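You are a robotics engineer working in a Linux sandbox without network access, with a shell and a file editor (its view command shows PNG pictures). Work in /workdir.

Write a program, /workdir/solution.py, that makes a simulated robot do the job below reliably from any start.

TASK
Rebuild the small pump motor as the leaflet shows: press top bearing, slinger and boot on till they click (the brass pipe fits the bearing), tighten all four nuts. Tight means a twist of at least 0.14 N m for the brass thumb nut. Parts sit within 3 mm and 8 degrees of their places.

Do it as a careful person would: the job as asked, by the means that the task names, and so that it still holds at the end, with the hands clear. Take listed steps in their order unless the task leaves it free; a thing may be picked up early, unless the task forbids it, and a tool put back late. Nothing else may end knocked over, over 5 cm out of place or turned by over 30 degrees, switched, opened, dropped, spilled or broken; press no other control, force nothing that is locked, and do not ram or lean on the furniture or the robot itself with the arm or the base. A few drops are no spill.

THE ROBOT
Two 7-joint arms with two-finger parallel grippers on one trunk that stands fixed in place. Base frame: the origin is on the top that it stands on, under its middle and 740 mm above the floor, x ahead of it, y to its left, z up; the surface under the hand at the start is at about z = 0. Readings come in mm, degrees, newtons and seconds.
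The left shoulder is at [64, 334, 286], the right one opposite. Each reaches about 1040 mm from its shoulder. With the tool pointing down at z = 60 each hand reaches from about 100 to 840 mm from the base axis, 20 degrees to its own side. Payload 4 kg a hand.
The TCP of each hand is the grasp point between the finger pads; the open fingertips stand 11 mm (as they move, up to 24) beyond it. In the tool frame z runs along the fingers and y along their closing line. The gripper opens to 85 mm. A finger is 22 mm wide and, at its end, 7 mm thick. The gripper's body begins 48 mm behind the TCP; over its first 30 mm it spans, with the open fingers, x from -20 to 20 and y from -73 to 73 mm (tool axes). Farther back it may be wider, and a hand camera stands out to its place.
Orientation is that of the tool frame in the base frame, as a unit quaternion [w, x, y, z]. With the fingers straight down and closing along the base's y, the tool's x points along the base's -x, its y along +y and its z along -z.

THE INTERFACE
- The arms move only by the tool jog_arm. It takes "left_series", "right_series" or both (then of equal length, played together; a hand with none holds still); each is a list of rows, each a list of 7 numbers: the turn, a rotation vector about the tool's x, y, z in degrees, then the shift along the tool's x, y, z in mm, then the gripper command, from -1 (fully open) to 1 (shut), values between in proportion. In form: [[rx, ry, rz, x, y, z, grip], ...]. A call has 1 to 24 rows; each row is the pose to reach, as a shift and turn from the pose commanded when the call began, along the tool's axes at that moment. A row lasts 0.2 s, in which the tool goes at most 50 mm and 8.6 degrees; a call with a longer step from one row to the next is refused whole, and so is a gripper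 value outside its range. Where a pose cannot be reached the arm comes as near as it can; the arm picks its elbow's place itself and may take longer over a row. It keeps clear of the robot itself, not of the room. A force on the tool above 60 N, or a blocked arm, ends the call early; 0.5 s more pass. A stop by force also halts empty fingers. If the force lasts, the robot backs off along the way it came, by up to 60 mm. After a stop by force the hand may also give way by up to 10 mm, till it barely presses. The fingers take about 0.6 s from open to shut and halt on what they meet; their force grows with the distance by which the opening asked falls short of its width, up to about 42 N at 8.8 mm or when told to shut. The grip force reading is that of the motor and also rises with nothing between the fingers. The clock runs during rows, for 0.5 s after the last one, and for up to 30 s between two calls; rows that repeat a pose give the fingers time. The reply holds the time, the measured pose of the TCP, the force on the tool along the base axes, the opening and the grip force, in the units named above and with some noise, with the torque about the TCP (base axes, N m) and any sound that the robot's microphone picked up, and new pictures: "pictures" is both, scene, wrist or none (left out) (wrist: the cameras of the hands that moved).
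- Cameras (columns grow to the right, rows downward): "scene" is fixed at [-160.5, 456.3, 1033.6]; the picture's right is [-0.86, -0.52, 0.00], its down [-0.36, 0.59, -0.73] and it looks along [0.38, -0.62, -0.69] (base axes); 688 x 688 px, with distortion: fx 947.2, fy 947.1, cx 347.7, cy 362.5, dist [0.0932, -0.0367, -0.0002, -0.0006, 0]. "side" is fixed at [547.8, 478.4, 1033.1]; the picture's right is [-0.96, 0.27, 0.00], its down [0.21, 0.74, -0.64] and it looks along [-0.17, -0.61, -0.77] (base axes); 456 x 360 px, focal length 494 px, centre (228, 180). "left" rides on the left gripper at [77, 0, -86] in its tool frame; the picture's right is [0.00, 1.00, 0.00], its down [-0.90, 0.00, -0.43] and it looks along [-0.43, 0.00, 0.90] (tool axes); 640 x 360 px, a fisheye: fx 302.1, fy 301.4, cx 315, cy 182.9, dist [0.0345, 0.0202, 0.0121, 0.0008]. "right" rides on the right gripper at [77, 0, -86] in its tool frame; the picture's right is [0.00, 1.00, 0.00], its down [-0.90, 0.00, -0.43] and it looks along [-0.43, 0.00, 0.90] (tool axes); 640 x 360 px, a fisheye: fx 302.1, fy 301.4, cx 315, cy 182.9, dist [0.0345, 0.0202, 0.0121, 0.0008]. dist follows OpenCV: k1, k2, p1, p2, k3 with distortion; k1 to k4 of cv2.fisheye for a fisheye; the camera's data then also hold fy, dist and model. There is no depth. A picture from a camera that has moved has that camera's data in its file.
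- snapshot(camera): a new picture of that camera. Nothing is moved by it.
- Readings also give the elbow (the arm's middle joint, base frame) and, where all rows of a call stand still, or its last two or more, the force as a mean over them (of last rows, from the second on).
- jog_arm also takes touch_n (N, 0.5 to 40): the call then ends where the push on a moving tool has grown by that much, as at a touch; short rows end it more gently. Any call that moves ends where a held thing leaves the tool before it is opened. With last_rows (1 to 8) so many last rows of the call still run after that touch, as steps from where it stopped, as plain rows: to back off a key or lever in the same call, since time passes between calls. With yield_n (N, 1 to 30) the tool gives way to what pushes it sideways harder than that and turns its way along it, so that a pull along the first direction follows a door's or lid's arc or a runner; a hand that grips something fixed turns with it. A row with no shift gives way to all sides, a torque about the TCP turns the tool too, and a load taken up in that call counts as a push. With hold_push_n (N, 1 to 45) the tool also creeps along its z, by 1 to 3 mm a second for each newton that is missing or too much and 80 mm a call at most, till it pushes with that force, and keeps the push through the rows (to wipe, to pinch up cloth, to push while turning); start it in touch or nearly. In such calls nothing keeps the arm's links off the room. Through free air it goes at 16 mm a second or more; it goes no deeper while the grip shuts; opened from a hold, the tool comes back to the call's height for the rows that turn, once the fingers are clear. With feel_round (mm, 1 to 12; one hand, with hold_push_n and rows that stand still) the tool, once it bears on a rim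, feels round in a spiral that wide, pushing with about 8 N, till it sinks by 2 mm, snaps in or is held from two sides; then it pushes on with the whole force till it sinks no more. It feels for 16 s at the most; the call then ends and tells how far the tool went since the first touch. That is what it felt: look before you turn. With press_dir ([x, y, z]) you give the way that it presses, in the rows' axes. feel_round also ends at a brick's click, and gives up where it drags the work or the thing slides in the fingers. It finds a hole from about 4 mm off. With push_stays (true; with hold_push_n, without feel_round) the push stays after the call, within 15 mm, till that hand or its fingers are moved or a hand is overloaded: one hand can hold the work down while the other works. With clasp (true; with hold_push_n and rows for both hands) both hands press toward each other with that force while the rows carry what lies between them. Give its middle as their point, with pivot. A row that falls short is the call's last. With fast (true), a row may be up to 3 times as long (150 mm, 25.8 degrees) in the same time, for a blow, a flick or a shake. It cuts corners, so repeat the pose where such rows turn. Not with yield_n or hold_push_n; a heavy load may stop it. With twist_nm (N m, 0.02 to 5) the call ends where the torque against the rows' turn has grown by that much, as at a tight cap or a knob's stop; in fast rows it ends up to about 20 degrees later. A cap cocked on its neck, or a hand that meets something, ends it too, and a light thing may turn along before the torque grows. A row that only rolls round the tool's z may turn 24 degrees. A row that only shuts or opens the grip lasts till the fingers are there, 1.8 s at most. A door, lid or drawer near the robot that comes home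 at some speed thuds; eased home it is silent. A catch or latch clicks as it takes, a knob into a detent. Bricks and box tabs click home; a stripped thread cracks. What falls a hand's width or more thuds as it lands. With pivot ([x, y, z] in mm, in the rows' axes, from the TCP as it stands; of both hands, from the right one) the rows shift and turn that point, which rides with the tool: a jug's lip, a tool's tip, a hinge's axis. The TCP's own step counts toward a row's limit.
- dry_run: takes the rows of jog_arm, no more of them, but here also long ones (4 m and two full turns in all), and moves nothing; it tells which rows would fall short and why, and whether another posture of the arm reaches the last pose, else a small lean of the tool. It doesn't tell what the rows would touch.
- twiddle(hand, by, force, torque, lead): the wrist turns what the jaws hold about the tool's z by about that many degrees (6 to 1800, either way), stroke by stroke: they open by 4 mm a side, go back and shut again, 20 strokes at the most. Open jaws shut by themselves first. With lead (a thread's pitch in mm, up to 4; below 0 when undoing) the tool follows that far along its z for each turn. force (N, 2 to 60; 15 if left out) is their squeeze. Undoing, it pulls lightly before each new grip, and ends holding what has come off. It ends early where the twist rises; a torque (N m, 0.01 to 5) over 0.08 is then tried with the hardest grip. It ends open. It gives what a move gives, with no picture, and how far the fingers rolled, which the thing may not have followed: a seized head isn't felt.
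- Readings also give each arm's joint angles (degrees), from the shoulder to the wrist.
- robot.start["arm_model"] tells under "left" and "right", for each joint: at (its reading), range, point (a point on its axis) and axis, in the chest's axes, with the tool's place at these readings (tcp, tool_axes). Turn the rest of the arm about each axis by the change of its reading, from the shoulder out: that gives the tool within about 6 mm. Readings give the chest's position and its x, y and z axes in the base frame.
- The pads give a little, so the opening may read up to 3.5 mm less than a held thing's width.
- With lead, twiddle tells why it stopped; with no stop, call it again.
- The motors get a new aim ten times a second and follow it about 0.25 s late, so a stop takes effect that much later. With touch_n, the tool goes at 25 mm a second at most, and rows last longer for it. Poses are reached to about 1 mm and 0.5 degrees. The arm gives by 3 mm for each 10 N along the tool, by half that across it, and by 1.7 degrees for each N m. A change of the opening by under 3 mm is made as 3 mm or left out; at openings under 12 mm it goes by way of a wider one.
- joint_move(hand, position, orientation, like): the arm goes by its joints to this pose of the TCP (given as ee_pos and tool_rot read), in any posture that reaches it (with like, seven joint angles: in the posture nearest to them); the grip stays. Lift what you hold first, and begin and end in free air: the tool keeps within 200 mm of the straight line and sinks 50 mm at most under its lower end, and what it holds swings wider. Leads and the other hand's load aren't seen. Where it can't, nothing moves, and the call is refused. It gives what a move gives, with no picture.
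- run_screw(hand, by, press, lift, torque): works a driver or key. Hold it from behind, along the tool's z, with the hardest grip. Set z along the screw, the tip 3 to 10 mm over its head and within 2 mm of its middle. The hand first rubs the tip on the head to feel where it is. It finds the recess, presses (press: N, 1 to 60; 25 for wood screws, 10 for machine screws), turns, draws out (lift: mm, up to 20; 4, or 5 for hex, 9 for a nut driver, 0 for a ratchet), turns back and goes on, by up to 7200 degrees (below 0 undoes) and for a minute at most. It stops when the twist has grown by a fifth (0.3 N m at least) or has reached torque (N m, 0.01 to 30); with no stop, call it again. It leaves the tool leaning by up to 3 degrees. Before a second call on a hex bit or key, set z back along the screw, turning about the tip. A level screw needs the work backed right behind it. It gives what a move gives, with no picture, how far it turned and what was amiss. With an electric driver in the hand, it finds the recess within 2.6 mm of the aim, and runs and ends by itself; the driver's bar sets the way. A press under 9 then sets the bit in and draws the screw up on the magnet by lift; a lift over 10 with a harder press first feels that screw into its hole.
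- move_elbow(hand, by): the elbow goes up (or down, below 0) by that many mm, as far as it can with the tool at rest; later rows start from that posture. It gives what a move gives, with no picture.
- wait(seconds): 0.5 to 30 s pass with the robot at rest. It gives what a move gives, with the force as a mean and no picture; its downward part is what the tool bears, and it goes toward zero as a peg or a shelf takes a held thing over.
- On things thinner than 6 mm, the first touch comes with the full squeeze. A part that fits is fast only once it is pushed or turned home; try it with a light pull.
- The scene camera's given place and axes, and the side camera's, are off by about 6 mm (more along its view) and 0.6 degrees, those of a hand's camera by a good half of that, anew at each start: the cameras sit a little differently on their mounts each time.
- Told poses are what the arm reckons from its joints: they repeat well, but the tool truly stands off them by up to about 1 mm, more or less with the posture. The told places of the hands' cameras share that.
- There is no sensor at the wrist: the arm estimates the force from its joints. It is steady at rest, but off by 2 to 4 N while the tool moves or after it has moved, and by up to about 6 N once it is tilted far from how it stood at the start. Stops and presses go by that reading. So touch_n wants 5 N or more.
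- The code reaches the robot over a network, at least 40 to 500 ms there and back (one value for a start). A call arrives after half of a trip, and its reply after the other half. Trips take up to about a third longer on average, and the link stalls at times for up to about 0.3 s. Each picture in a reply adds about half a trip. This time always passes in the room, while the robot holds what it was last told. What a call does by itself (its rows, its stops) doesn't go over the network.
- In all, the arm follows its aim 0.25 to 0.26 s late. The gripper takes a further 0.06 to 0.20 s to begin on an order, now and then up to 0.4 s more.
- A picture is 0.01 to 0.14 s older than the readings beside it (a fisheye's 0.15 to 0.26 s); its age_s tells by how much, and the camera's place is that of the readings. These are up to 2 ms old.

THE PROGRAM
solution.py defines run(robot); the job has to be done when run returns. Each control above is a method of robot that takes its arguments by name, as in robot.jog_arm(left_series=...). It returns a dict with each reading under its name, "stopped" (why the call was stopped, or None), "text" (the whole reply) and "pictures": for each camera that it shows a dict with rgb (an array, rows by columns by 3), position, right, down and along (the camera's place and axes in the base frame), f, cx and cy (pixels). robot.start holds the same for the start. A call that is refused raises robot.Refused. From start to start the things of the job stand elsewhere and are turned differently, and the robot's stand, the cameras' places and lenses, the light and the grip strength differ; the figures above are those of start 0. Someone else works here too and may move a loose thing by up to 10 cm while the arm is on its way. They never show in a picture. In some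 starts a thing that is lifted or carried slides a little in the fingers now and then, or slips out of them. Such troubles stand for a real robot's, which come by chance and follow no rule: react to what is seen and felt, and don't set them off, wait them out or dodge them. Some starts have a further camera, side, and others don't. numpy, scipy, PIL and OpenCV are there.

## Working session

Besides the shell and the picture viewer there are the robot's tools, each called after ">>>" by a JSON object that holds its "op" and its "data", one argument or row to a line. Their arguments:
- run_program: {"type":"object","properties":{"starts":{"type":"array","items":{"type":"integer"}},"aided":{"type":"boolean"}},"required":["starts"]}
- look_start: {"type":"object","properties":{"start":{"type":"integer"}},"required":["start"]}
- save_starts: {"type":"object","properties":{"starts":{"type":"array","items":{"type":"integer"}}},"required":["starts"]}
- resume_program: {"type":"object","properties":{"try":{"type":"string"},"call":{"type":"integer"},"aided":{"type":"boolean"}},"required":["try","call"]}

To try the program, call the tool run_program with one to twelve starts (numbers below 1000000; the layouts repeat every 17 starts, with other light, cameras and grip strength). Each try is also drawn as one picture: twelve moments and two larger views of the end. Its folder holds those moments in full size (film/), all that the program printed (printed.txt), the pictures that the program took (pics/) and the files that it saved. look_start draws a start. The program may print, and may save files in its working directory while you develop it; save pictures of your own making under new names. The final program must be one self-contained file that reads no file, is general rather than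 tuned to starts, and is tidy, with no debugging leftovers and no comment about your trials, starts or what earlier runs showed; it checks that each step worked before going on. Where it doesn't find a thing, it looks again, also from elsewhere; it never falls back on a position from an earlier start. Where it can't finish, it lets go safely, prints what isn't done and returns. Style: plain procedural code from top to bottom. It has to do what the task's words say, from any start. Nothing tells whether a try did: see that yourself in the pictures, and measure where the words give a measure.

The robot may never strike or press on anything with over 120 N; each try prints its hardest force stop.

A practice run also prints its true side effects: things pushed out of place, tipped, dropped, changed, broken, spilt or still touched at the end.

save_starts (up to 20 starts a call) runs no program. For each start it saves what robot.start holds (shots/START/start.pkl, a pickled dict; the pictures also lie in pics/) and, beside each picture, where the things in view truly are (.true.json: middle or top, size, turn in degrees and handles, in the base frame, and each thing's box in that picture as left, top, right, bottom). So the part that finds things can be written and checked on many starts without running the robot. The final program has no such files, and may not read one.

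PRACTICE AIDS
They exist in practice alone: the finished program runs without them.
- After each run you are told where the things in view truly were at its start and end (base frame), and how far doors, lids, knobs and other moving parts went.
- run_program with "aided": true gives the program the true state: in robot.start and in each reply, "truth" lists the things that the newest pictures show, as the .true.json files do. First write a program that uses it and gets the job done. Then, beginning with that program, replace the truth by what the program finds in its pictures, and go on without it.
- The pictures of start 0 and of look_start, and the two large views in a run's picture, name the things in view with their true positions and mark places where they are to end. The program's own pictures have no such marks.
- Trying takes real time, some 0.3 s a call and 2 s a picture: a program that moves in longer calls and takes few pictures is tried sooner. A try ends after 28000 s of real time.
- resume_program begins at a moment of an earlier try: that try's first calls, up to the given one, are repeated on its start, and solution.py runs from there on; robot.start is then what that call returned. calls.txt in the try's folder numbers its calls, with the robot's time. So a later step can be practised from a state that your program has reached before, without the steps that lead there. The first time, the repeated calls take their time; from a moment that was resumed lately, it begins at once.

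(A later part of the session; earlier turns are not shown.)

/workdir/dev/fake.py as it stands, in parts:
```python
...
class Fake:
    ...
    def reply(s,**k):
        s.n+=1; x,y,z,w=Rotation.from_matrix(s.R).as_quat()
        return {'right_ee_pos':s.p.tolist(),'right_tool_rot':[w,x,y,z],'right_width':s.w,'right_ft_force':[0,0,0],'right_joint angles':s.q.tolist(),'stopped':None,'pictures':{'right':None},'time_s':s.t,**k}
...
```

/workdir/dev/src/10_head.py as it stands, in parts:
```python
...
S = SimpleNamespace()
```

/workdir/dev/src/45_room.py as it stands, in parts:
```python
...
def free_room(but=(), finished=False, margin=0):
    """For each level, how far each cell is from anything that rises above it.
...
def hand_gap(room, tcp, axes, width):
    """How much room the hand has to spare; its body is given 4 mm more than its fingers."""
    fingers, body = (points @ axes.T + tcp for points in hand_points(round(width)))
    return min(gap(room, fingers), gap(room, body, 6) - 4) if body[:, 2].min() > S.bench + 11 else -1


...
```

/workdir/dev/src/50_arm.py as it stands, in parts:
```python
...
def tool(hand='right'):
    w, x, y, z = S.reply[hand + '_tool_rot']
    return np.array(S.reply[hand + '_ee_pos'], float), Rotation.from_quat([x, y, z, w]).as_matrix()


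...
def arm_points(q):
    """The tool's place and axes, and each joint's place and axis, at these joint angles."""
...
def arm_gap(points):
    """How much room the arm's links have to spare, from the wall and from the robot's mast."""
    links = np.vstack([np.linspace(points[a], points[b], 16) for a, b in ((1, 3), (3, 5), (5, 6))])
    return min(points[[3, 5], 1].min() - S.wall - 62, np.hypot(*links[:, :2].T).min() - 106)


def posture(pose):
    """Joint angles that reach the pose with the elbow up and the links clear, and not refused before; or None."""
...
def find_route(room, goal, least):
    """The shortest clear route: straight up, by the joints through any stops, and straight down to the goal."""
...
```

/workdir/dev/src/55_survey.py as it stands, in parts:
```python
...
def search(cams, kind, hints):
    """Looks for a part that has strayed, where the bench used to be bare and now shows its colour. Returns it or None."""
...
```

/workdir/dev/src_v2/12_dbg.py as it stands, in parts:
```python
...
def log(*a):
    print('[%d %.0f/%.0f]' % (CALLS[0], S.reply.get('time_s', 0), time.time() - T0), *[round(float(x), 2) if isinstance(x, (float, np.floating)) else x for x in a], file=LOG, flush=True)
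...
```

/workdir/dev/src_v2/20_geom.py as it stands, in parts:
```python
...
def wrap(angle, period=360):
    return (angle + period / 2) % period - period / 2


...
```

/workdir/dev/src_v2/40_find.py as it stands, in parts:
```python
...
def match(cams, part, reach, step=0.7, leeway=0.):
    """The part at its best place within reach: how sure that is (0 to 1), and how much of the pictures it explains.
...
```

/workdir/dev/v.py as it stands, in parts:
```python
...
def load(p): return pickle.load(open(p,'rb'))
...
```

```bash
cd /workdir; for f in runs/027_*/log.txt; do tail -1 $f | cut -c1-30; done; ls -l --time-style=full-iso runs/027_*/film.png | awk '{print $7,$9}'; for s in 10 14; do grep -v picture runs/027_start$s/log.txt | grep -B2 -A1 -E "REFUSED|TROUBLE" | sed -E 's/ +/ /g' | cut -c1-170 | head -70; echo; done
```

```text
[691 2051/4441]     picture 14
[323 923/1599]     picture 117
[671 2108/4053]     picture 14
[782 2202/4379]     picture 17
[255 566/1125] travel [ 159.5 
[610 1891/3752]     picture 13
00:00:00.000000000 runs/027_start10/film.png
00:00:00.000000000 runs/027_start13/film.png
00:00:00.000000000 runs/027_start14/film.png
00:00:00.000000000 runs/027_start6/film.png
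00:00:00.000000000 runs/027_start7/film.png
00:00:00.000000000 runs/027_start9/film.png
[420 978/1956] travel [ 350.7 -367.6 58.9 -251.3 -25. ] [[260.0, -237.0, 169.0], [351.0, -368.0, 129.0]]
[421 980/1959] jog_a [ 260. -237.1 169.9 -70. -25. ] w 22.1 g35 F [-0.1 0.5 -1.2] 
[421 980/1961] REFUSED [ 350.7 -367.6 129. -251.3 -25. ] [-27. 26.1 -1.2 117.9 -20.6 55.9 149.2]
[421 980/1961] travel [ 350.7 -367.6 58.9 -251.3 -25. ] [[260.0, -237.0, 170.0], [351.0, -368.0, 129.0]]
[421 980/1963] REFUSED [ 350.7 -367.6 129. -251.3 -25. ] [ -6.4 27.4 26.6 118.7 -31.4 61.5 162.5]
[421 980/1963] travel [ 350.7 -367.6 58.9 -251.3 -25. ] [[260.0, -237.0, 170.0], [351.0, -368.0, 169.0]]
[421 980/1965] REFUSED [ 350.7 -367.6 169. -251.3 -25. ] [-47.7 24.4 -28.7 114.4 -9.1 60.1 134. ]
[421 980/1965] travel [ 350.7 -367.6 58.9 -251.3 -25. ] [[260.0, -237.0, 170.0], [351.0, -368.0, 129.0]]
[421 980/1966] REFUSED [ 350.7 -367.6 129. -251.3 -25. ] [-17.2 26.1 11.9 118.3 -25.9 58.2 155.5]
[421 980/1966] travel [ 350.7 -367.6 58.9 -251.3 -25. ] [[260.0, -237.0, 170.0], [351.0, -368.0, 209.0]]
[421 980/1968] REFUSED [ 350.7 -367.6 209. -251.3 -25. ] [-26.7 17.4 -0.8 111.7 -18.4 70.1 143.9]
[421 980/1968] travel [ 350.7 -367.6 58.9 -251.3 -25. ] [[260.0, -237.0, 170.0], [351.0, -368.0, 209.0]]
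[421 980/1969] REFUSED [ 350.7 -367.6 209. -251.3 -25. ] [ -3.9 18.3 28.4 112.5 -24.9 73.6 153.2]
[421 980/1969] TROUBLE the robot refused a move (it found no way there; nothing moved)
[421 980/1969] set aside nut [ 347.9 -367.6 28.9 78.7 -25. ]
[421 980/1969] travel [ 347.9 -367.6 58.9 78.7 -25. ] [[260.0, -237.0, 170.0], [348.0, -368.0, 129.0]]
[421 980/1971] REFUSED [ 347.9 -367.6 129. 78.7 -25. ] [-34.3 20.8 -2.3 128.4 -32.6 45.1 137. ]
[421 980/1972] travel [ 347.9 -367.6 58.9 78.7 -25. ] [[260.0, -237.0, 170.0], [348.0, -368.0, 129.0]]
[421 980/1973] REFUSED [ 347.9 -367.6 129. 78.7 -25. ] [-12.5 21.6 25.5 129.1 -41.7 51.6 148.4]
[421 980/1973] travel [ 347.9 -367.6 58.9 78.7 -25. ] [[260.0, -237.0, 170.0], [348.0, -368.0, 129.0]]
[421 980/1974] REFUSED [ 347.9 -367.6 129. 78.7 -25. ] [-54.2 23.6 -27.7 127.7 -20.6 40.4 123.3]
[421 980/1974] travel [ 347.9 -367.6 58.9 78.7 -25. ] [[260.0, -237.0, 170.0], [348.0, -368.0, 209.0]]
[421 980/1976] REFUSED [ 347.9 -367.6 209. 78.7 -25. ] [-33.7 10.5 -1.3 121.5 -26.7 60.4 127. ]
[421 980/1976] travel [ 347.9 -367.6 58.9 78.7 -25. ] [[260.0, -237.0, 170.0], [348.0, -368.0, 209.0]]
[421 980/1977] REFUSED [ 347.9 -367.6 209. 78.7 -25. ] [ -9. 10.7 27.4 122.2 -31. 63.4 133. ]
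[421 980/1977] travel [ 347.9 -367.6 58.9 78.7 -25. ] [[260.0, -237.0, 170.0], [348.0, -368.0, 209.0]]
[421 980/1979] REFUSED [ 347.9 -367.6 209. 78.7 -25. ] [-57.7 12.7 -29.6 120.7 -21. 57.6 119.8]
[421 980/1979] TROUBLE the robot refused a move (it found no way there; nothing moved)
[421 980/1979] set aside nut [ 390.6 -366.2 28.9 49.5 -25. ]
[421 980/1979] travel [ 390.6 -366.2 58.9 49.5 -25. ] [[260.0, -237.0, 170.0], [391.0, -366.0, 249.0]]
[421 980/1982] REFUSED [ 390.6 -366.2 249. 49.5 -25. ] [-30.5 2.9 -1.3 121.4 -30.4 54.7 96.3]
[421 980/1982] travel [ 390.6 -366.2 58.9 49.5 -25. ] [[260.0, -237.0, 170.0], [391.0, -366.0, 249.0]]
[421 980/1984] REFUSED [ 390.6 -366.2 249. 49.5 -25. ] [ -3.8 2.3 26.6 122.1 -31.6 55.5 98. ]
[421 980/1984] travel [ 390.6 -366.2 58.9 49.5 -25. ] [[260.0, -237.0, 170.0], [391.0, -366.0, 249.0]]
[421 980/1986] REFUSED [ 390.6 -366.2 249. 49.5 -25. ] [-56.9 4.1 -29.2 120.6 -28.2 53.6 93.9]
[421 980/1986] travel [ 390.6 -366.2 58.9 49.5 -25. ] [[260.0, -237.0, 170.0], [437.0, -191.0, 248.0], [391.0, -366.0, 169.0]]

[622 1980/3861] travel [ 381.7 -448.2 58. 232.3 -50. ] [[227.0, -328.0, 168.0], [382.0, -448.0, 128.0]]
[623 1982/3864] jog_a [ 226.3 -327.7 167.9 75. -50. ] w 30.7 g31 F [-0.9 0.8 -1. ] 
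[623 1982/3866] REFUSED [ 381.7 -448.2 128.3 232.3 -50. ] [ 9.7 44.3 2.2 101.3 32. 76.7 -155.1]
[623 1982/3866] travel [ 381.7 -448.2 58. 232.3 -50. ] [[226.0, -328.0, 168.0], [382.0, -448.0, 208.0]]
[623 1982/3868] REFUSED [ 381.7 -448.2 208.1 232.3 -50. ] [ 27.6 38.1 29.9 99.2 21. 79.8 -135.8]
[623 1982/3869] travel [ 381.7 -448.2 58. 232.3 -50. ] [[226.0, -328.0, 168.0], [382.0, -448.0, 168.0]]
[623 1982/3870] REFUSED [ 381.7 -448.2 168.1 232.3 -50. ] [ -8. 43.2 -25.6 99.4 42.2 91.1 -165.2]
[623 1982/3870] travel [ 381.7 -448.2 58. 232.3 -50. ] [[226.0, -328.0, 168.0], [382.0, -448.0, 248.0]]
[623 1982/3872] REFUSED [ 381.7 -448.2 248.1 232.3 -50. ] [ 9.3 32.3 1.4 95.9 31.7 91.7 -146.3]
[623 1982/3872] travel [ 381.7 -448.2 58. 232.3 -50. ] [[226.0, -328.0, 168.0], [382.0, -448.0, 248.0]]
[623 1982/3875] REFUSED [ 381.7 -448.2 248.1 232.3 -50. ] [ -1.6 33.5 -15.2 95.5 36.5 96.2 -153. ]
[623 1982/3879] travel [ 381.7 -448.2 58. 232.3 -50. ] [[226.0, -328.0, 248.0], [382.0, -448.0, 88.0]]
[624 1990/3886] jog_a [ 226.8 -328.6 248.2 75. -49.9] w 30.7 g31 F [-1.1 0.6 -2.6] 
[624 1990/3887] REFUSED [ 381.7 -448.2 88.1 232.3 -50. ] [ 26. 51.6 27.6 102.3 16.9 65.1 -141.1]
[624 1990/3887] TROUBLE the robot refused a move (it found no way there; nothing moved)
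[624 1990/3888] set aside boot [ 442.1 -162.6 28. -53.5 -50. ]
```

```bash
cd /workdir; cat > dev/prof.py <<'EOF'
import re,sys,collections,glob
for f in sorted(glob.glob('runs/%s*/log.txt'%sys.argv[1])):
    sim=collections.Counter(); wall=collections.Counter(); n=collections.Counter(); t0=w0=0
    for l in open(f):
        m=re.match(r'\[(\d+) (\d+)/(\d+)\] +(\S+) *(\{[^}]*\})?',l)
        if not m: continue
        t,w=int(m[2]),int(m[3]); k=m[4]+(' touch' if m[5] and 'touch' in m[5] else '')
        sim[k]+=t-t0; wall[k]+=w-w0; n[k]+=1; t0,w0=t,w
    print(f,t0,w0,' | '.join('%s n%d s%d w%d'%(k,n[k],sim[k],wall[k]) for k,_ in wall.most_common(9)))
EOF
python3 dev/prof.py 027; python3 dev/prof.py 024_start1; nproc; uptime
```

```text
runs/027_start10/log.txt 2051 4441 twidd n24 s849 w2107 | jog_a n455 s569 w1196 | joint n99 s431 w628 | jog_a touch n113 s202 w399 | travel n101 s0 w27 | REFUSED n15 s0 w26 | take n29 s0 w24 | found n2 s0 w19 | === n26 s0 w6
runs/027_start13/log.txt 923 1599 joint n133 s619 w727 | jog_a n178 s284 w553 | travel n137 s0 w131 | found n13 s0 w79 | search n10 s0 w50 | jog_a touch n12 s20 w34 | study n17 s0 w13 | === n4 s0 w5 | nameplate n31 s0 w2
runs/027_start14/log.txt 2108 4053 twidd n15 s733 w1529 | jog_a n443 s667 w1314 | joint n95 s460 w663 | jog_a touch n118 s248 w459 | take n33 s0 w21 | travel n89 s0 w21 | found n2 s0 w13 | REFUSED n6 s0 w11 | === n26 s0 w8
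runs/027_start6/log.txt 2202 4379 twidd n15 s754 w1703 | jog_a n510 s668 w1412 | joint n122 s530 w678 | jog_a touch n135 s250 w453 | found n4 s0 w30 | search n4 s0 w27 | travel n112 s0 w26 | take n34 s0 w25 | === n26 s0 w6
runs/027_start7/log.txt 566 1125 jog_a n171 s246 w548 | joint n41 s217 w323 | jog_a touch n43 s103 w204 | travel n48 s0 w24 | found n1 s0 w9 | REFUSED n5 s0 w6 | take n20 s0 w5 | === n13 s0 w4 | set n3 s0 w1
runs/027_start9/log.txt 1891 3752 twidd n15 s745 w1549 | jog_a n403 s584 w1251 | joint n83 s342 w484 | jog_a touch n109 s220 w422 | take n29 s0 w14 | travel n70 s0 w11 | found n1 s0 w9 | === n26 s0 w4 | inspect n25 s0 w3
runs/024_start1/log.txt 1955 3632 twidd n15 s752 w1672 | jog_a n430 s590 w1090 | joint n85 s401 w469 | jog_a touch n108 s212 w356 | take n31 s0 w21 | travel n74 s0 w8 | === n26 s0 w7 | found n1 s0 w6 | gauge n64 s0 w2
2
 03:50:10 up  9:33,  0 users,  load average: 0.05, 0.03, 0.00
```

```bash
cd /workdir; sed -n '/=== step 16/,/=== step 17/p;/=== step 20/,/=== step 21/p' runs/027_start9/log.txt | grep -v picture | sed -E 's/ +/ /g' | cut -c1-190 | head -80
```

```text
[389 761/1517] === step 16 after call 389 run on nut 1
[389 761/1517] take nut [273.6 -83.7 28.7 0. 0. ] 33.4
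[389 761/1517] travel [273.6 -83.7 69.2 0. 0. ] [[345.0, 103.0, 195.0], [274.0, -84.0, 205.0]]
[390 764/1522] joint [273.5 -84. 205.5 0. -0. ] w 44.7 g0 F [-0.5 -0.2 2.4] 
[391 766/1525] jog_a [272.8 -83.7 68.8 0. -0. ] w 34.0 g0 F [-1.5 -0.2 0.3] 
[392 767/1529] jog_a [272.9 -83.6 69.2 0. -0. ] w 34.0 g0 F [-1.7 -0.2 0.3] 
[392 767/1529] pinpoint nut [0.7 0. ] 0.33 0.8
[392 767/1529] fit [-0.4 0.4 0. ] 0.97
[393 768/1530] jog_a [273.2 -83. 42.1 0. -0. ] w 34.0 g0 F [-0.6 0.7 2.6] 
[394 770/1532] jog_a {'touch_n': 9} [273.6 -83.1 28.4 0. -0. ] w 34.0 g0 F [-0.3 -0.6 2.4] 
[395 772/1536] jog_a [273.6 -83.2 28.4 0. -0. ] w 22.1 g35 F [-0.1 -0.8 2. ] 
[395 772/1536] gauge nut 0.87 [0.18, 0.82, 0.03, 0.0] 0.98
[395 772/1536] held truly off by [-1.1 -1. -0.5] tilt 0 told tilt 0.2
[396 773/1539] jog_a [274. -82.7 59.1 0. -0. ] w 22.1 g36 F [-2.4 -0.7 0.1] 
[396 773/1539] travel [416. 103.1 177.2 -45. 0. ] [[274.0, -83.0, 168.0], [416.0, 103.0, 248.0]]
[397 774/1543] jog_a [273.7 -83.5 168.7 0. -0. ] w 22.1 g36 F [ 0. -0.9 1.2] 
[398 778/1549] joint [416.5 103.3 247.4 -45. 0. ] w 22.1 g36 F [-2.3 -1.8 0.8] 
[399 779/1550] jog_a [416.5 103.2 178.2 -45. 0. ] w 22.1 g36 F [-1.7 0. 1.4] 
[400 780/1556] jog_a [416.2 102.7 177.3 -45. 0. ] w 22.1 g35 F [-1. 0.2 1.2] 
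[400 780/1556] gauge nut 0.79 [-0.53, -0.08, 0.61, 0.0] 0.84
[400 780/1556] held truly off by [-0.3 -0.9 -0.2] tilt 0 told tilt 0.2
[401 781/1559] jog_a [416.2 102.9 164.5 -45. 0. ] w 22.1 g36 F [-0.2 -0.8 0.7] 
[402 782/1561] jog_a {'touch_n': 7} [416. 102.8 158.5 -45. 0. ] w 22.1 g36 F [-0.7 -1.7 1.4] 
[403 785/1563] jog_a {'touch_n': 5} [416.1 103. 153.4 -45. 0. ] w 22.1 g36 F [-3.5 0.8 4.5] 
[403 785/1563] foot [-0.4, 0.2, 124.4] seat 124.8
[404 844/1651] twidd {'by': 1500, 'lead': 0.8, 'torque': 0.2} [ 415.7 103.1 151.5 -135. 0.7] w 32.8 g0 F [-1.7 -0.5 1.6] fingers rolled: 810.0 strokes: 6
[404 844/1651] TRUTH brass thumb nut [415.0, 103.0, 129.0] yaw -140.0 tilt 0 [123.0, 136.0]
[405 900/1757] twidd {'by': 690.0, 'lead': 0.8, 'torque': 0.2} [ 415.4 103.2 149.8 -105.2 0.9] w 32.8 g0 F [-1.1 0.2 0.1] fingers rolled: 690.0 strokes: 5
[406 902/1759] jog_a [ 415.5 102.7 195.7 -105.2 0.9] w 32.8 g0 F [-1. 1.2 0.9] 
[407 903/1763] jog_a [ 414.7 102.6 195.2 -105.2 -0. ] w 44.7 g0 F [-0.6 0.9 1.4] 
[407 903/1763] inspect nut 0.72 0.72 -4 0.86
[407 903/1763] === step 17 after call 407 run on nut 2
[461 1335/2462] === step 20 after call 461 tighten the nuts
[461 1335/2462] travel [415.8 102.2 194.2 -45. 0. ] [[345.0, 103.0, 245.0], [416.0, 102.0, 194.0]]
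[462 1337/2464] jog_a [343.5 102.7 244.5 -15.3 0.2] w 45.6 g0 F [-2.7 0.7 0.8] 
[463 1339/2466] joint [416.1 102.2 193.9 -45. -0. ] w 45.6 g0 F [-0.8 1.2 0.7] 
[464 1341/2467] jog_a [415.6 102.2 163. -45. -0. ] w 32.3 g0 F [-0.9 0.5 2.1] 
[465 1342/2469] jog_a {'touch_n': 9} [415.8 102.3 149. -45. -0. ] w 32.3 g0 F [-0.8 1.9 2.3] 
[466 1408/2638] twidd {'by': 1800, 'lead': 0.8, 'torque': 0.2} [415.9 103.4 148.1 2.2 0.5] w 32.3 g0 F [-0.9 -0.3 1.6] the twist at the wrist rose to the torque asked for fingers rolled: 720
[466 1408/2638] TRUTH brass thumb nut [415.0, 103.0, 126.0] yaw -113.0 tilt 0 [120.0, 133.0]
[467 1409/2640] jog_a [416.2 103.1 193.7 2.2 0.5] w 32.3 g0 F [-1.1 -0.1 -0.1] 
[468 1410/2644] jog_a [416.3 103.5 193.8 2.2 0.5] w 45.6 g0 F [-1.3 0.4 -0.2] 
[468 1410/2644] inspect nut 0.77 0.77 2 0.64
[468 1410/2644] travel [344.7 31.9 194.2 -45. 0. ] [[416.0, 102.0, 245.0], [345.0, 32.0, 194.0]]
[469 1412/2646] jog_a [416.3 103. 244.7 2.2 0.5] w 45.6 g0 F [-1.4 1.4 1.2] 
[470 1415/2651] joint [345.1 32. 194. -45. -0. ] w 45.6 g0 F [0.3 0.9 1.1] 
[471 1416/2653] jog_a [345. 31.8 163. -45. -0. ] w 32.3 g0 F [-1.9 -0.5 0.8] 
[472 1418/2655] jog_a {'touch_n': 9} [344.9 31.9 148.9 -45. -0. ] w 32.3 g0 F [-0.4 1.2 1.9] 
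[473 1478/2859] twidd {'by': 1800, 'lead': 0.8, 'torque': 0.2} [ 345. 32.5 147. -129.7 0.1] w 32.8 g0 F [-2.5 -0.9 -0.2] the twist at the wrist rose to the torque asked for fingers rolled: 6
[473 1478/2859] TRUTH brass thumb nut [345.0, 33.0, 126.0] yaw -1.0 tilt 0 [120.0, 133.0]
[474 1479/2861] jog_a [ 344.7 32.4 195.7 -129.7 0.1] w 32.8 g0 F [-1.5 0. -0.2] 
[475 1481/2864] jog_a [ 345. 32.4 195.3 -129.7 0.1] w 44.7 g0 F [-1.3 0.1 -0.1] 
[475 1481/2864] inspect nut 0.62 0.63 -4 0.83
[475 1481/2865] travel [415.4 31.5 194.2 45. 0. ] [[345.0, 32.0, 195.0], [215.0, 41.0, 244.0], [415.0, 31.0, 194.0]]
[476 1492/2877] joint [215.2 41.1 244.5 100.2 -0. ] w 44.7 g0 F [-0.7 1.4 0.8] 
[477 1495/2881] joint [415.5 31.5 194.5 45. -0. ] w 44.7 g0 F [-1.8 1.2 0.5] 
[478 1496/2883] jog_a [415.5 31.5 163.5 45. -0. ] w 32.8 g0 F [-1.9 0.7 1.2] 
[479 1498/2885] jog_a {'touch_n': 9} [415.2 31.4 148.5 45. -0. ] w 32.8 g0 F [-0.3 1.6 1.5] 
[480 1553/3017] twidd {'by': 1800, 'lead': 0.8, 'torque': 0.2} [415.5 32.6 147.4 -46.2 0. ] w 32.3 g0 F [-1.4 0.3 0.5] the twist at the wrist rose to the torque asked for fingers rolled: 676
[481 1554/3018] jog_a [415.1 32.8 195.2 -46.2 0. ] w 32.3 g0 F [-1.3 0.2 0.8] 
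[482 1556/3022] jog_a [415.4 32.8 195. -46.2 0. ] w 45.6 g0 F [-0.9 0.3 0.9] 
[482 1556/3022] inspect nut 0.72 0.72 0 0.93
[482 1556/3022] travel [345.1 102.6 194.2 45. 0. ] [[415.0, 31.0, 245.0], [345.0, 103.0, 194.0]]
[483 1558/3024] jog_a [415.1 32.6 244.9 -46.2 0. ] w 45.6 g0 F [-0.9 1.9 -0.6] 
[484 1562/3030] joint [345. 102.9 194.1 45. -0. ] w 45.6 g0 F [-1.1 0.1 0.9] 
[485 1564/3032] jog_a [345.2 102.6 163.2 45. -0. ] w 32.3 g0 F [-1.7 1.2 1.3] 
[486 1565/3034] jog_a {'touch_n': 9} [345. 103. 148.6 45. -0. ] w 32.3 g0 F [-0.7 0. 2.5] 
[487 1630/3200] twidd {'by': 1800, 'lead': 0.8, 'torque': 0.2} [344.9 103.3 148.7 -70.9 -0.1] w 33.6 g0 F [-1.2 0.6 0.1] the twist at the wrist rose to the torque asked for fingers rolled: 6
[487 1630/3200] TRUTH brass thumb nut [345.0, 103.0, 126.0] yaw 34.0 tilt 0 [120.0, 133.0]
[488 1631/3203] jog_a [344.8 102.9 195.1 -70.9 -0.1] w 33.6 g0 F [-1.4 1.3 1.5] 
[489 1632/3207] jog_a [344.7 102.9 194.8 -70.9 -0.1] w 45.6 g0 F [-1.5 1.2 1.5] 
[489 1632/3207] inspect nut 0.68 0.68 -2 0.9
[489 1632/3207] travel [415.8 102.2 194.2 -45. 0. ] [[345.0, 103.0, 245.0], [416.0, 102.0, 194.0]]
[490 1634/3209] jog_a [345. 102.1 245.1 -70.9 -0.1] w 45.6 g0 F [-2.4 1.1 0.5] 
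[491 1636/3212] joint [415.4 102.2 194. -45. -0. ] w 45.6 g0 F [-1.1 0.7 1.4] 
[492 1637/3213] jog_a [415.6 102.1 163.1 -45. -0. ] w 32.3 g0 F [-1.4 0. 1.8] 
[493 1639/3215] jog_a {'touch_n': 9} [415.8 102.1 149.7 -45. -0. ] w 32.3 g0 F [-0.2 -1.4 1.2] 
[494 1650/3250] twidd {'by': 1800, 'lead': 0.8, 'torque': 0.2} [416.2 102.5 149.4 -55. 0.2] w 32.3 g0 F [-2.6 1.3 1.6] the twist at the wrist rose to the torque asked for fingers rolled: 2.0
[495 1652/3252] jog_a [416.3 102.3 195.3 -55. 0.2] w 32.3 g0 F [-0.8 -0.4 -0.7] 
[496 1653/3255] jog_a [416.3 102.4 195.1 -55. 0.2] w 45.6 g0 F [-0.3 -0.3 -0.2] 
```

```bash
cd /workdir; ls runs/027_start7 | grep -v "^p[0-9]" | tr '\n' ' '; tail -5 runs/027_start7/calls.txt | cut -c1-300; grep -v picture runs/027_start7/log.txt | sed -n '/set aside spacer/,/TRUTH/p' | sed -E 's/ +/ /g' | cut -c1-170; grep -v picture runs/027_start10/log.txt | grep -A6 "437.0, -191.0, 248.0"| sed -E 's/ +/ /g' | cut -c1-170;  grep -v picture runs/027_start14/log.txt | grep -A5 "set aside boot . 442"| sed -E 's/ +/ /g' | cut -c1-170; ls runs/027_start7/pics | tail -4
```

```text
calls.txt film film.png log.txt pics printed.txt solution.py state_0.pkl state_1.pkl state_10.pkl state_11.pkl state_12.pkl state_2.pkl state_3.pkl state_4.pkl state_5.pkl state_6.pkl state_7.pkl state_8.pkl state_9.pkl 251 551.7 s jog_arm
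252 552.8 s jog_arm
253 553.7 s jog_arm
254 563.2 s jog_arm
255 566.0 s jog_arm
[243 523/1020] set aside spacer [471.3 -62.6 24.5 99.6 -55. ]
[243 523/1020] travel [471.3 -62.6 54.5 99.6 -55. ] [[264.0, -212.0, 205.0], [471.0, -63.0, 165.0]]
[244 526/1025] jog_a [ 263.7 -212. 205.4 -85. -55. ] w 14.0 g37 F [0.6 0.8 0.2] 
[244 526/1026] REFUSED [471.3 -62.6 165. 99.6 -55. ] [ -1.8 41.5 -5.8 104.5 -60.6 62.5 140.5]
[244 526/1026] travel [471.3 -62.6 54.5 99.6 -55. ] [[264.0, -212.0, 205.0], [471.0, -63.0, 165.0]]
[244 526/1028] REFUSED [471.3 -62.6 165. 99.6 -55. ] [ 17.3 42.6 23. 105.3 -71.9 78.3 147.8]
[244 526/1029] travel [471.3 -62.6 54.5 99.6 -55. ] [[264.0, -212.0, 245.0], [471.0, -63.0, 125.0]]
[245 527/1031] jog_a [ 263.4 -212.1 244.3 -84.9 -55. ] w 14.0 g36 F [ 0.7 1.2 -1.1] 
[245 527/1032] REFUSED [471.3 -62.6 125. 99.6 -55. ] [-18.2 51.3 -31.4 104.5 -45.8 45.3 133.1]
[245 527/1032] travel [471.3 -62.6 54.5 99.6 -55. ] [[263.0, -212.0, 244.0], [471.0, -63.0, 245.0]]
[245 527/1033] REFUSED [471.3 -62.6 245. 99.6 -55. ] [-18.4 36.9 -31.1 100.4 -44.8 58.4 120. ]
[245 527/1034] travel [471.3 -62.6 54.5 99.6 -55. ] [[263.0, -212.0, 244.0], [471.0, -63.0, 245.0]]
[245 527/1035] REFUSED [471.3 -62.6 245. 99.6 -55. ] [ -8.9 34. -16.3 100.8 -52.5 64.5 126.1]
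[245 527/1035] travel [471.3 -62.6 54.5 99.6 -55. ] [[263.0, -212.0, 244.0], [301.0, -9.0, 244.0], [471.0, -63.0, 55.0]]
[246 539/1060] joint [301. -9. 244.2 85.7 -0. ] w 14.0 g37 F [1.6 0.6 1.8] 
[247 546/1077] joint [471.6 -62.7 54.2 99.6 -55. ] w 14.0 g36 F [0.5 2. 0.1] 
[248 547/1084] jog_a [471.5 -62.5 54.5 99.6 -55. ] w 14.0 g37 F [0.5 2. 0.1] 
[248 547/1084] gauge spacer 0.56 [-0.95, -0.03, -1.06, -0.0] 0.3
[248 547/1084] held truly off by [ 0.3 -0.9 0.4] tilt 0 told tilt 0.2
[249 548/1086] jog_a [471.2 -61.2 40.7 99.6 -55. ] w 14.0 g36 F [1.6 1.3 0.4] 
[250 550/1089] jog_a {'touch_n': 7} [471. -61.5 30.7 99.6 -55. ] w 14.0 g37 F [2.3 0.8 2.4] 
[251 552/1092] jog_a {'touch_n': 5} [471.1 -61.6 24.2 99.6 -55. ] w 14.0 g37 F [3.1 1.2 2.9] 
[252 553/1094] jog_a [471.1 -61.6 24.1 99.6 -55. ] w 25.5 g0 F [3.2 1.2 2.4] 
[252 553/1094] TRUTH stud spacer [469.0, -48.0, 5.0] yaw 122.0 tilt 0 [0.0, 10.0]
[421 980/1986] travel [ 390.6 -366.2 58.9 49.5 -25. ] [[260.0, -237.0, 170.0], [437.0, -191.0, 248.0], [391.0, -366.0, 169.0]]
[422 993/2006] joint [ 437.5 -191.1 248.5 47.9 -0. ] w 22.1 g35 F [ 0.8 -1.3 -1.9] 
[423 998/2018] joint [ 391.2 -366.3 169.6 49.5 -25. ] w 22.1 g35 F [ 2.1 -0.4 -2.6] 
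[424 999/2020] jog_a [ 391.5 -366.2 59.1 49.5 -25. ] w 22.1 g35 F [ 2.3 0.2 -2.7] 
[425 1000/2024] jog_a [ 391.5 -366.3 59.2 49.5 -25. ] w 22.1 g35 F [ 2.3 0.4 -2.5] 
[425 1000/2024] gauge nut 0.56 [-0.75, -0.17, 0.24, 0.0] 0.68
[425 1000/2024] held truly off by [-0. 0.2 0.3] tilt 1 told tilt 0.2
[624 1990/3888] set aside boot [ 442.1 -162.6 28. -53.5 -50. ]
[624 1990/3888] travel [ 442.1 -162.6 58. -53.5 -50. ] [[227.0, -329.0, 248.0], [368.0, -72.0, 248.0], [442.0, -163.0, 58.0]]
[625 2002/3906] joint [367.5 -71.7 247.5 -8.8 -0. ] w 30.7 g30 F [-0.3 -0.8 1.4] 
[626 2008/3914] joint [ 441.7 -162.5 58. -53.5 -50. ] w 30.7 g30 F [ 0.6 -5. 0.2] 
[627 2010/3917] jog_a [ 441.7 -162.5 58.2 -53.5 -50. ] w 30.7 g31 F [ 0.6 -4.8 0.3] 
[627 2010/3917] gauge boot 0.74 [0.32, 0.32, 1.51, -0.0] 0.76
284_right.json
284_right.png
296_right.json
296_right.png
```

```bash
cd /workdir; export OMP_NUM_THREADS=1; cat > /tmp/r.py <<'EOF'
exec(open('dev/v.py').read())
import re
vars(S).update(load('runs/027_start7/state_12.pkl')); S.refused=[]
def stats(a,b):
    P=[arm_points(a+(b-a)*t) for t in np.linspace(0,1,41)]; T=np.array([p[0] for p in P])
    line=T[0]+(T[-1]-T[0])*np.linspace(0,1,41)[:,None]
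    z=np.array([p[1][:,2] for p in P]); tilt=np.degrees(np.arccos(-z[:,2]))
    return 'sink %.0f off %.0f tilt %.0f..%.0f'%(min(T[0,2],T[-1,2])-T[:,2].min(),np.linalg.norm(T-line,axis=1).max(),tilt.min(),tilt.max())
for s in (7,10,14):
    prev=None
    for l in open(f'runs/027_start{s}/log.txt'):
        m=re.search(r'(jog_a|joint|twidd) +(\{[^}]*\})? *\[([^\]]*)\] w',l); r=re.search(r'REFUSED \[([^\]]*)\] \[([^\]]*)\]',l)
        if m:
            now=np.array(m[3].split(),float)
            if m[1]=='joint' and prev is not None and max(abs(prev[4]),abs(now[4]))>20 and abs(wrap(prev[3]-now[3]))>60:
                a,b=posture(prev),posture(now)
                if a is not None and b is not None: print('   ok',prev[3:],now[3:],stats(a,b))
            prev=now
        if r: a=posture(prev); print('REFUSED',prev[3:],r[1].split()[3:],a.round(),stats(a,np.array(r[2].split(),float)))
EOF
python3 /tmp/r.py | cut -c1-170
```

```text
   ok [13.1 -0. ] [-85. -55.] sink 10 off 35 tilt nan..nan
REFUSED [-85. -55.] ['99.6', '-55.'] [  65.   33.    1.  111.   25.   86. -162.] sink 31 off 162 tilt 42..55
REFUSED [-85. -55.] ['99.6', '-55.'] [  65.   33.    1.  111.   25.   86. -162.] sink 16 off 175 tilt 48..55
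REFUSED [-84.9 -55. ] ['99.6', '-55.'] [  65.   29.    1.  109.   25.   92. -159.] sink 18 off 157 tilt 39..55
REFUSED [-84.9 -55. ] ['99.6', '-55.'] [  65.   29.    1.  109.   25.   92. -159.] sink 79 off 152 tilt 36..55
REFUSED [-84.9 -55. ] ['99.6', '-55.'] [  65.   29.    1.  109.   25.   92. -159.] sink 68 off 153 tilt 38..55
   ok [-84.9 -55. ] [85.7 -0. ] sink 32 off 38 tilt nan..nan
   ok [115.2 -35. ] [ 0.2 -0. ] sink 9 off 12 tilt nan..nan
   ok [164.9   0.2] [-70. -25.] sink 0 off 31 tilt 0..25
REFUSED [-70. -25.] ['-251.3', '-25.'] [  55.   10.    1.  132.   25.   55. -142.] sink 0 off 36 tilt 19..25
REFUSED [-70. -25.] ['-251.3', '-25.'] [  55.   10.    1.  132.   25.   55. -142.] sink 0 off 49 tilt 22..25
REFUSED [-70. -25.] ['-251.3', '-25.'] [  55.   10.    1.  132.   25.   55. -142.] sink 17 off 30 tilt 17..25
REFUSED [-70. -25.] ['-251.3', '-25.'] [  55.   10.    1.  132.   25.   55. -142.] sink 0 off 41 tilt 20..25
REFUSED [-70. -25.] ['-251.3', '-25.'] [  55.   10.    1.  132.   25.   55. -142.] sink 0 off 32 tilt 18..25
REFUSED [-70. -25.] ['-251.3', '-25.'] [  55.   10.    1.  132.   25.   55. -142.] sink 0 off 39 tilt 21..25
REFUSED [-70. -25.] ['78.7', '-25.'] [  55.   10.    1.  132.   25.   55. -142.] sink 1 off 56 tilt 16..25
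REFUSED [-70. -25.] ['78.7', '-25.'] [  55.   10.    1.  132.   25.   55. -142.] sink 0 off 69 tilt 19..25
REFUSED [-70. -25.] ['78.7', '-25.'] [  55.   10.    1.  132.   25.   55. -142.] sink 6 off 48 tilt 14..25
REFUSED [-70. -25.] ['78.7', '-25.'] [  55.   10.    1.  132.   25.   55. -142.] sink 4 off 47 tilt 15..25
REFUSED [-70. -25.] ['78.7', '-25.'] [  55.   10.    1.  132.   25.   55. -142.] sink 3 off 52 tilt 16..25
REFUSED [-70. -25.] ['78.7', '-25.'] [  55.   10.    1.  132.   25.   55. -142.] sink 7 off 44 tilt 14..25
REFUSED [-70. -25.] ['49.5', '-25.'] [  55.   10.    1.  132.   25.   55. -142.] sink 1 off 60 tilt 8..25
REFUSED [-70. -25.] ['49.5', '-25.'] [  55.   10.    1.  132.   25.   55. -142.] sink 0 off 60 tilt 8..25
REFUSED [-70. -25.] ['49.5', '-25.'] [  55.   10.    1.  132.   25.   55. -142.] sink 2 off 60 tilt 8..25
   ok [-70. -25.] [47.9 -0. ] sink 0 off 26 tilt nan..nan
   ok [164.4   0. ] [-70.  30.] sink 0 off 49 tilt nan..nan
   ok [-105.   35.] [-13.4  35. ] sink 0 off 97 tilt 35..35
   ok [ 0. -0.] [65. 30.] sink 0 off 24 tilt nan..nan
   ok [65. 30.] [ 1.3 30.1] sink 0 off 41 tilt 30..30
REFUSED [ 75. -50.] ['232.3', '-50.'] [-67.  24.  -2. 141. -33.  61. 169.] sink 9 off 114 tilt 44..50
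REFUSED [ 75. -50.] ['232.3', '-50.'] [-67.  24.  -2. 141. -33.  61. 169.] sink 29 off 109 tilt 40..50
REFUSED [ 75. -50.] ['232.3', '-50.'] [-67.  24.  -2. 141. -33.  61. 169.] sink 12 off 128 tilt 48..50
REFUSED [ 75. -50.] ['232.3', '-50.'] [-67.  24.  -2. 141. -33.  61. 169.] sink 4 off 111 tilt 43..50
REFUSED [ 75. -50.] ['232.3', '-50.'] [-67.  24.  -2. 141. -33.  61. 169.] sink 0 off 115 tilt 45..50
REFUSED [ 75.  -49.9] ['232.3', '-50.'] [-67.   9.  -1. 135. -30.  80. 157.] sink 0 off 92 tilt 40..50
   ok [ 75.  -49.9] [-8.8 -0. ] sink 30 off 110 tilt nan..nan/tmp/r.py:7: RuntimeWarning: invalid value encountered in arccos
  z=np.array([p[1][:,2] for p in P]); tilt=np.degrees(np.arccos(-z[:,2]))
```

```bash
cd /workdir; export OMP_NUM_THREADS=1; cat > /tmp/r.py <<'EOF'
exec(open('dev/v.py').read())
import re
vars(S).update(load('runs/027_start7/state_12.pkl')); S.refused=[]
out=[]
for f in glob.glob('runs/02[4-7]_*/log.txt'):
    prev=None; t0=0
    for l in open(f):
        m=re.search(r'^\[\d+ (\d+)/\d+\] +(jog_a|joint|twidd) +(\{[^}]*\})? *\[([^\]]*)\] w',l)
        if m:
            now=np.array(m[4].split(),float); t=int(m[1])
            if m[2]=='joint' and prev is not None and t-t0>=11:
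                a,b=posture(prev),posture(now)
                if a is not None and b is not None: out.append((round(abs(a-b)[6]),t-t0,int(prev[4]),int(now[4])))
            prev=now; t0=t
print(sorted(out)[-40:])
# no-route case
S.heights=S.heights; pose=np.array([476.4,-93.5,94.8,99.6,-55]); q=posture(pose); print(q)
S.held=None; S.reply={'right_joint angles':q.tolist(),'right_width':33.6}; tcp,R=arm_points(q)[:2]; x,y,z,w=Rotation.from_matrix(R).as_quat()
S.reply.update(right_ee_pos=tcp.tolist(),right_tool_rot=[w,x,y,z]); S.aim,S.aim_axes=tool()
goal=np.array([439.5,-203.1,300,0,0]); print(find_route(free_room(),goal,6))
S.refused=[np.array(a) for a in ([-1.8,41.5,-5.8,104.5,-60.6,62.5,140.5],[17.3,42.6,23.,105.3,-71.9,78.3,147.8],[-18.2,51.3,-31.4,104.5,-45.8,45.3,133.1],[-18.4,36.9,-31.1,100.4,-44.8,58.4,120.],[-8.9,34.,-16.3,100.8,-52.5,64.5,126.1])]
print(find_route(free_room(),goal,6)); print(hand_gap(free_room(),tcp,R,33.6), arm_gap(arm_points(q)[2]))
EOF
python3 /tmp/r.py | cut -c1-900
```

```text
[(153, 11, 0, -20), (169, 12, 0, -30), (170, 13, -25, 0), (171, 15, 0, -15), (172, 13, 0, 0), (173, 11, 0, -30), (175, 23, 0, 0), (180, 11, 0, -20), (181, 11, 0, 15), (186, 11, 0, 0), (186, 11, 0, 0), (189, 11, 0, 0), (192, 12, -55, 0), (196, 16, 0, 0), (206, 12, -49, 0), (208, 11, 0, -30), (208, 14, 0, -10), (209, 11, 0, 0), (210, 11, 0, -40), (212, 12, 0, 0), (219, 12, 0, 0), (219, 13, 0, -30), (223, 12, 0, 0), (225, 13, 0, 15), (226, 12, 0, 0), (232, 14, 0, -5), (233, 12, -25, 0), (239, 15, 0, -5), (242, 13, 0, 0), (242, 13, 0, 0), (243, 13, 0, 0), (244, 19, 0, 0), (249, 13, 0, 0), (255, 26, 0, -30), (265, 14, 0, 0), (267, 15, 0, 0), (273, 14, 0, 0), (273, 14, 0, 0), (287, 15, -5, -5), (326, 18, 0, -15)]
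[ -6.69  50.58  -7.32 104.1  -59.95  59.   149.07]
[(array([476.4, -93.5, 125. ,  99.6, -55. ]), array([ -6.05,  46.72,  -6.35, 104.1 , -59.09,  61.57, 145.78])), (array([ 439.5, -203.1,  300. ,    0. ,    0. ]), array([ 18.32,  13.43,   0.02,  92.39,  -0.  ,  74.19, -18.29])), (array([ 439.5, -203.1,  300. ,    0. ,    0. ]), array([ 18.32,  13.43,   0.02,  92.39,  -0.  ,  74.19, -18.29]))]
None
-5.0 234.56752467826567
```

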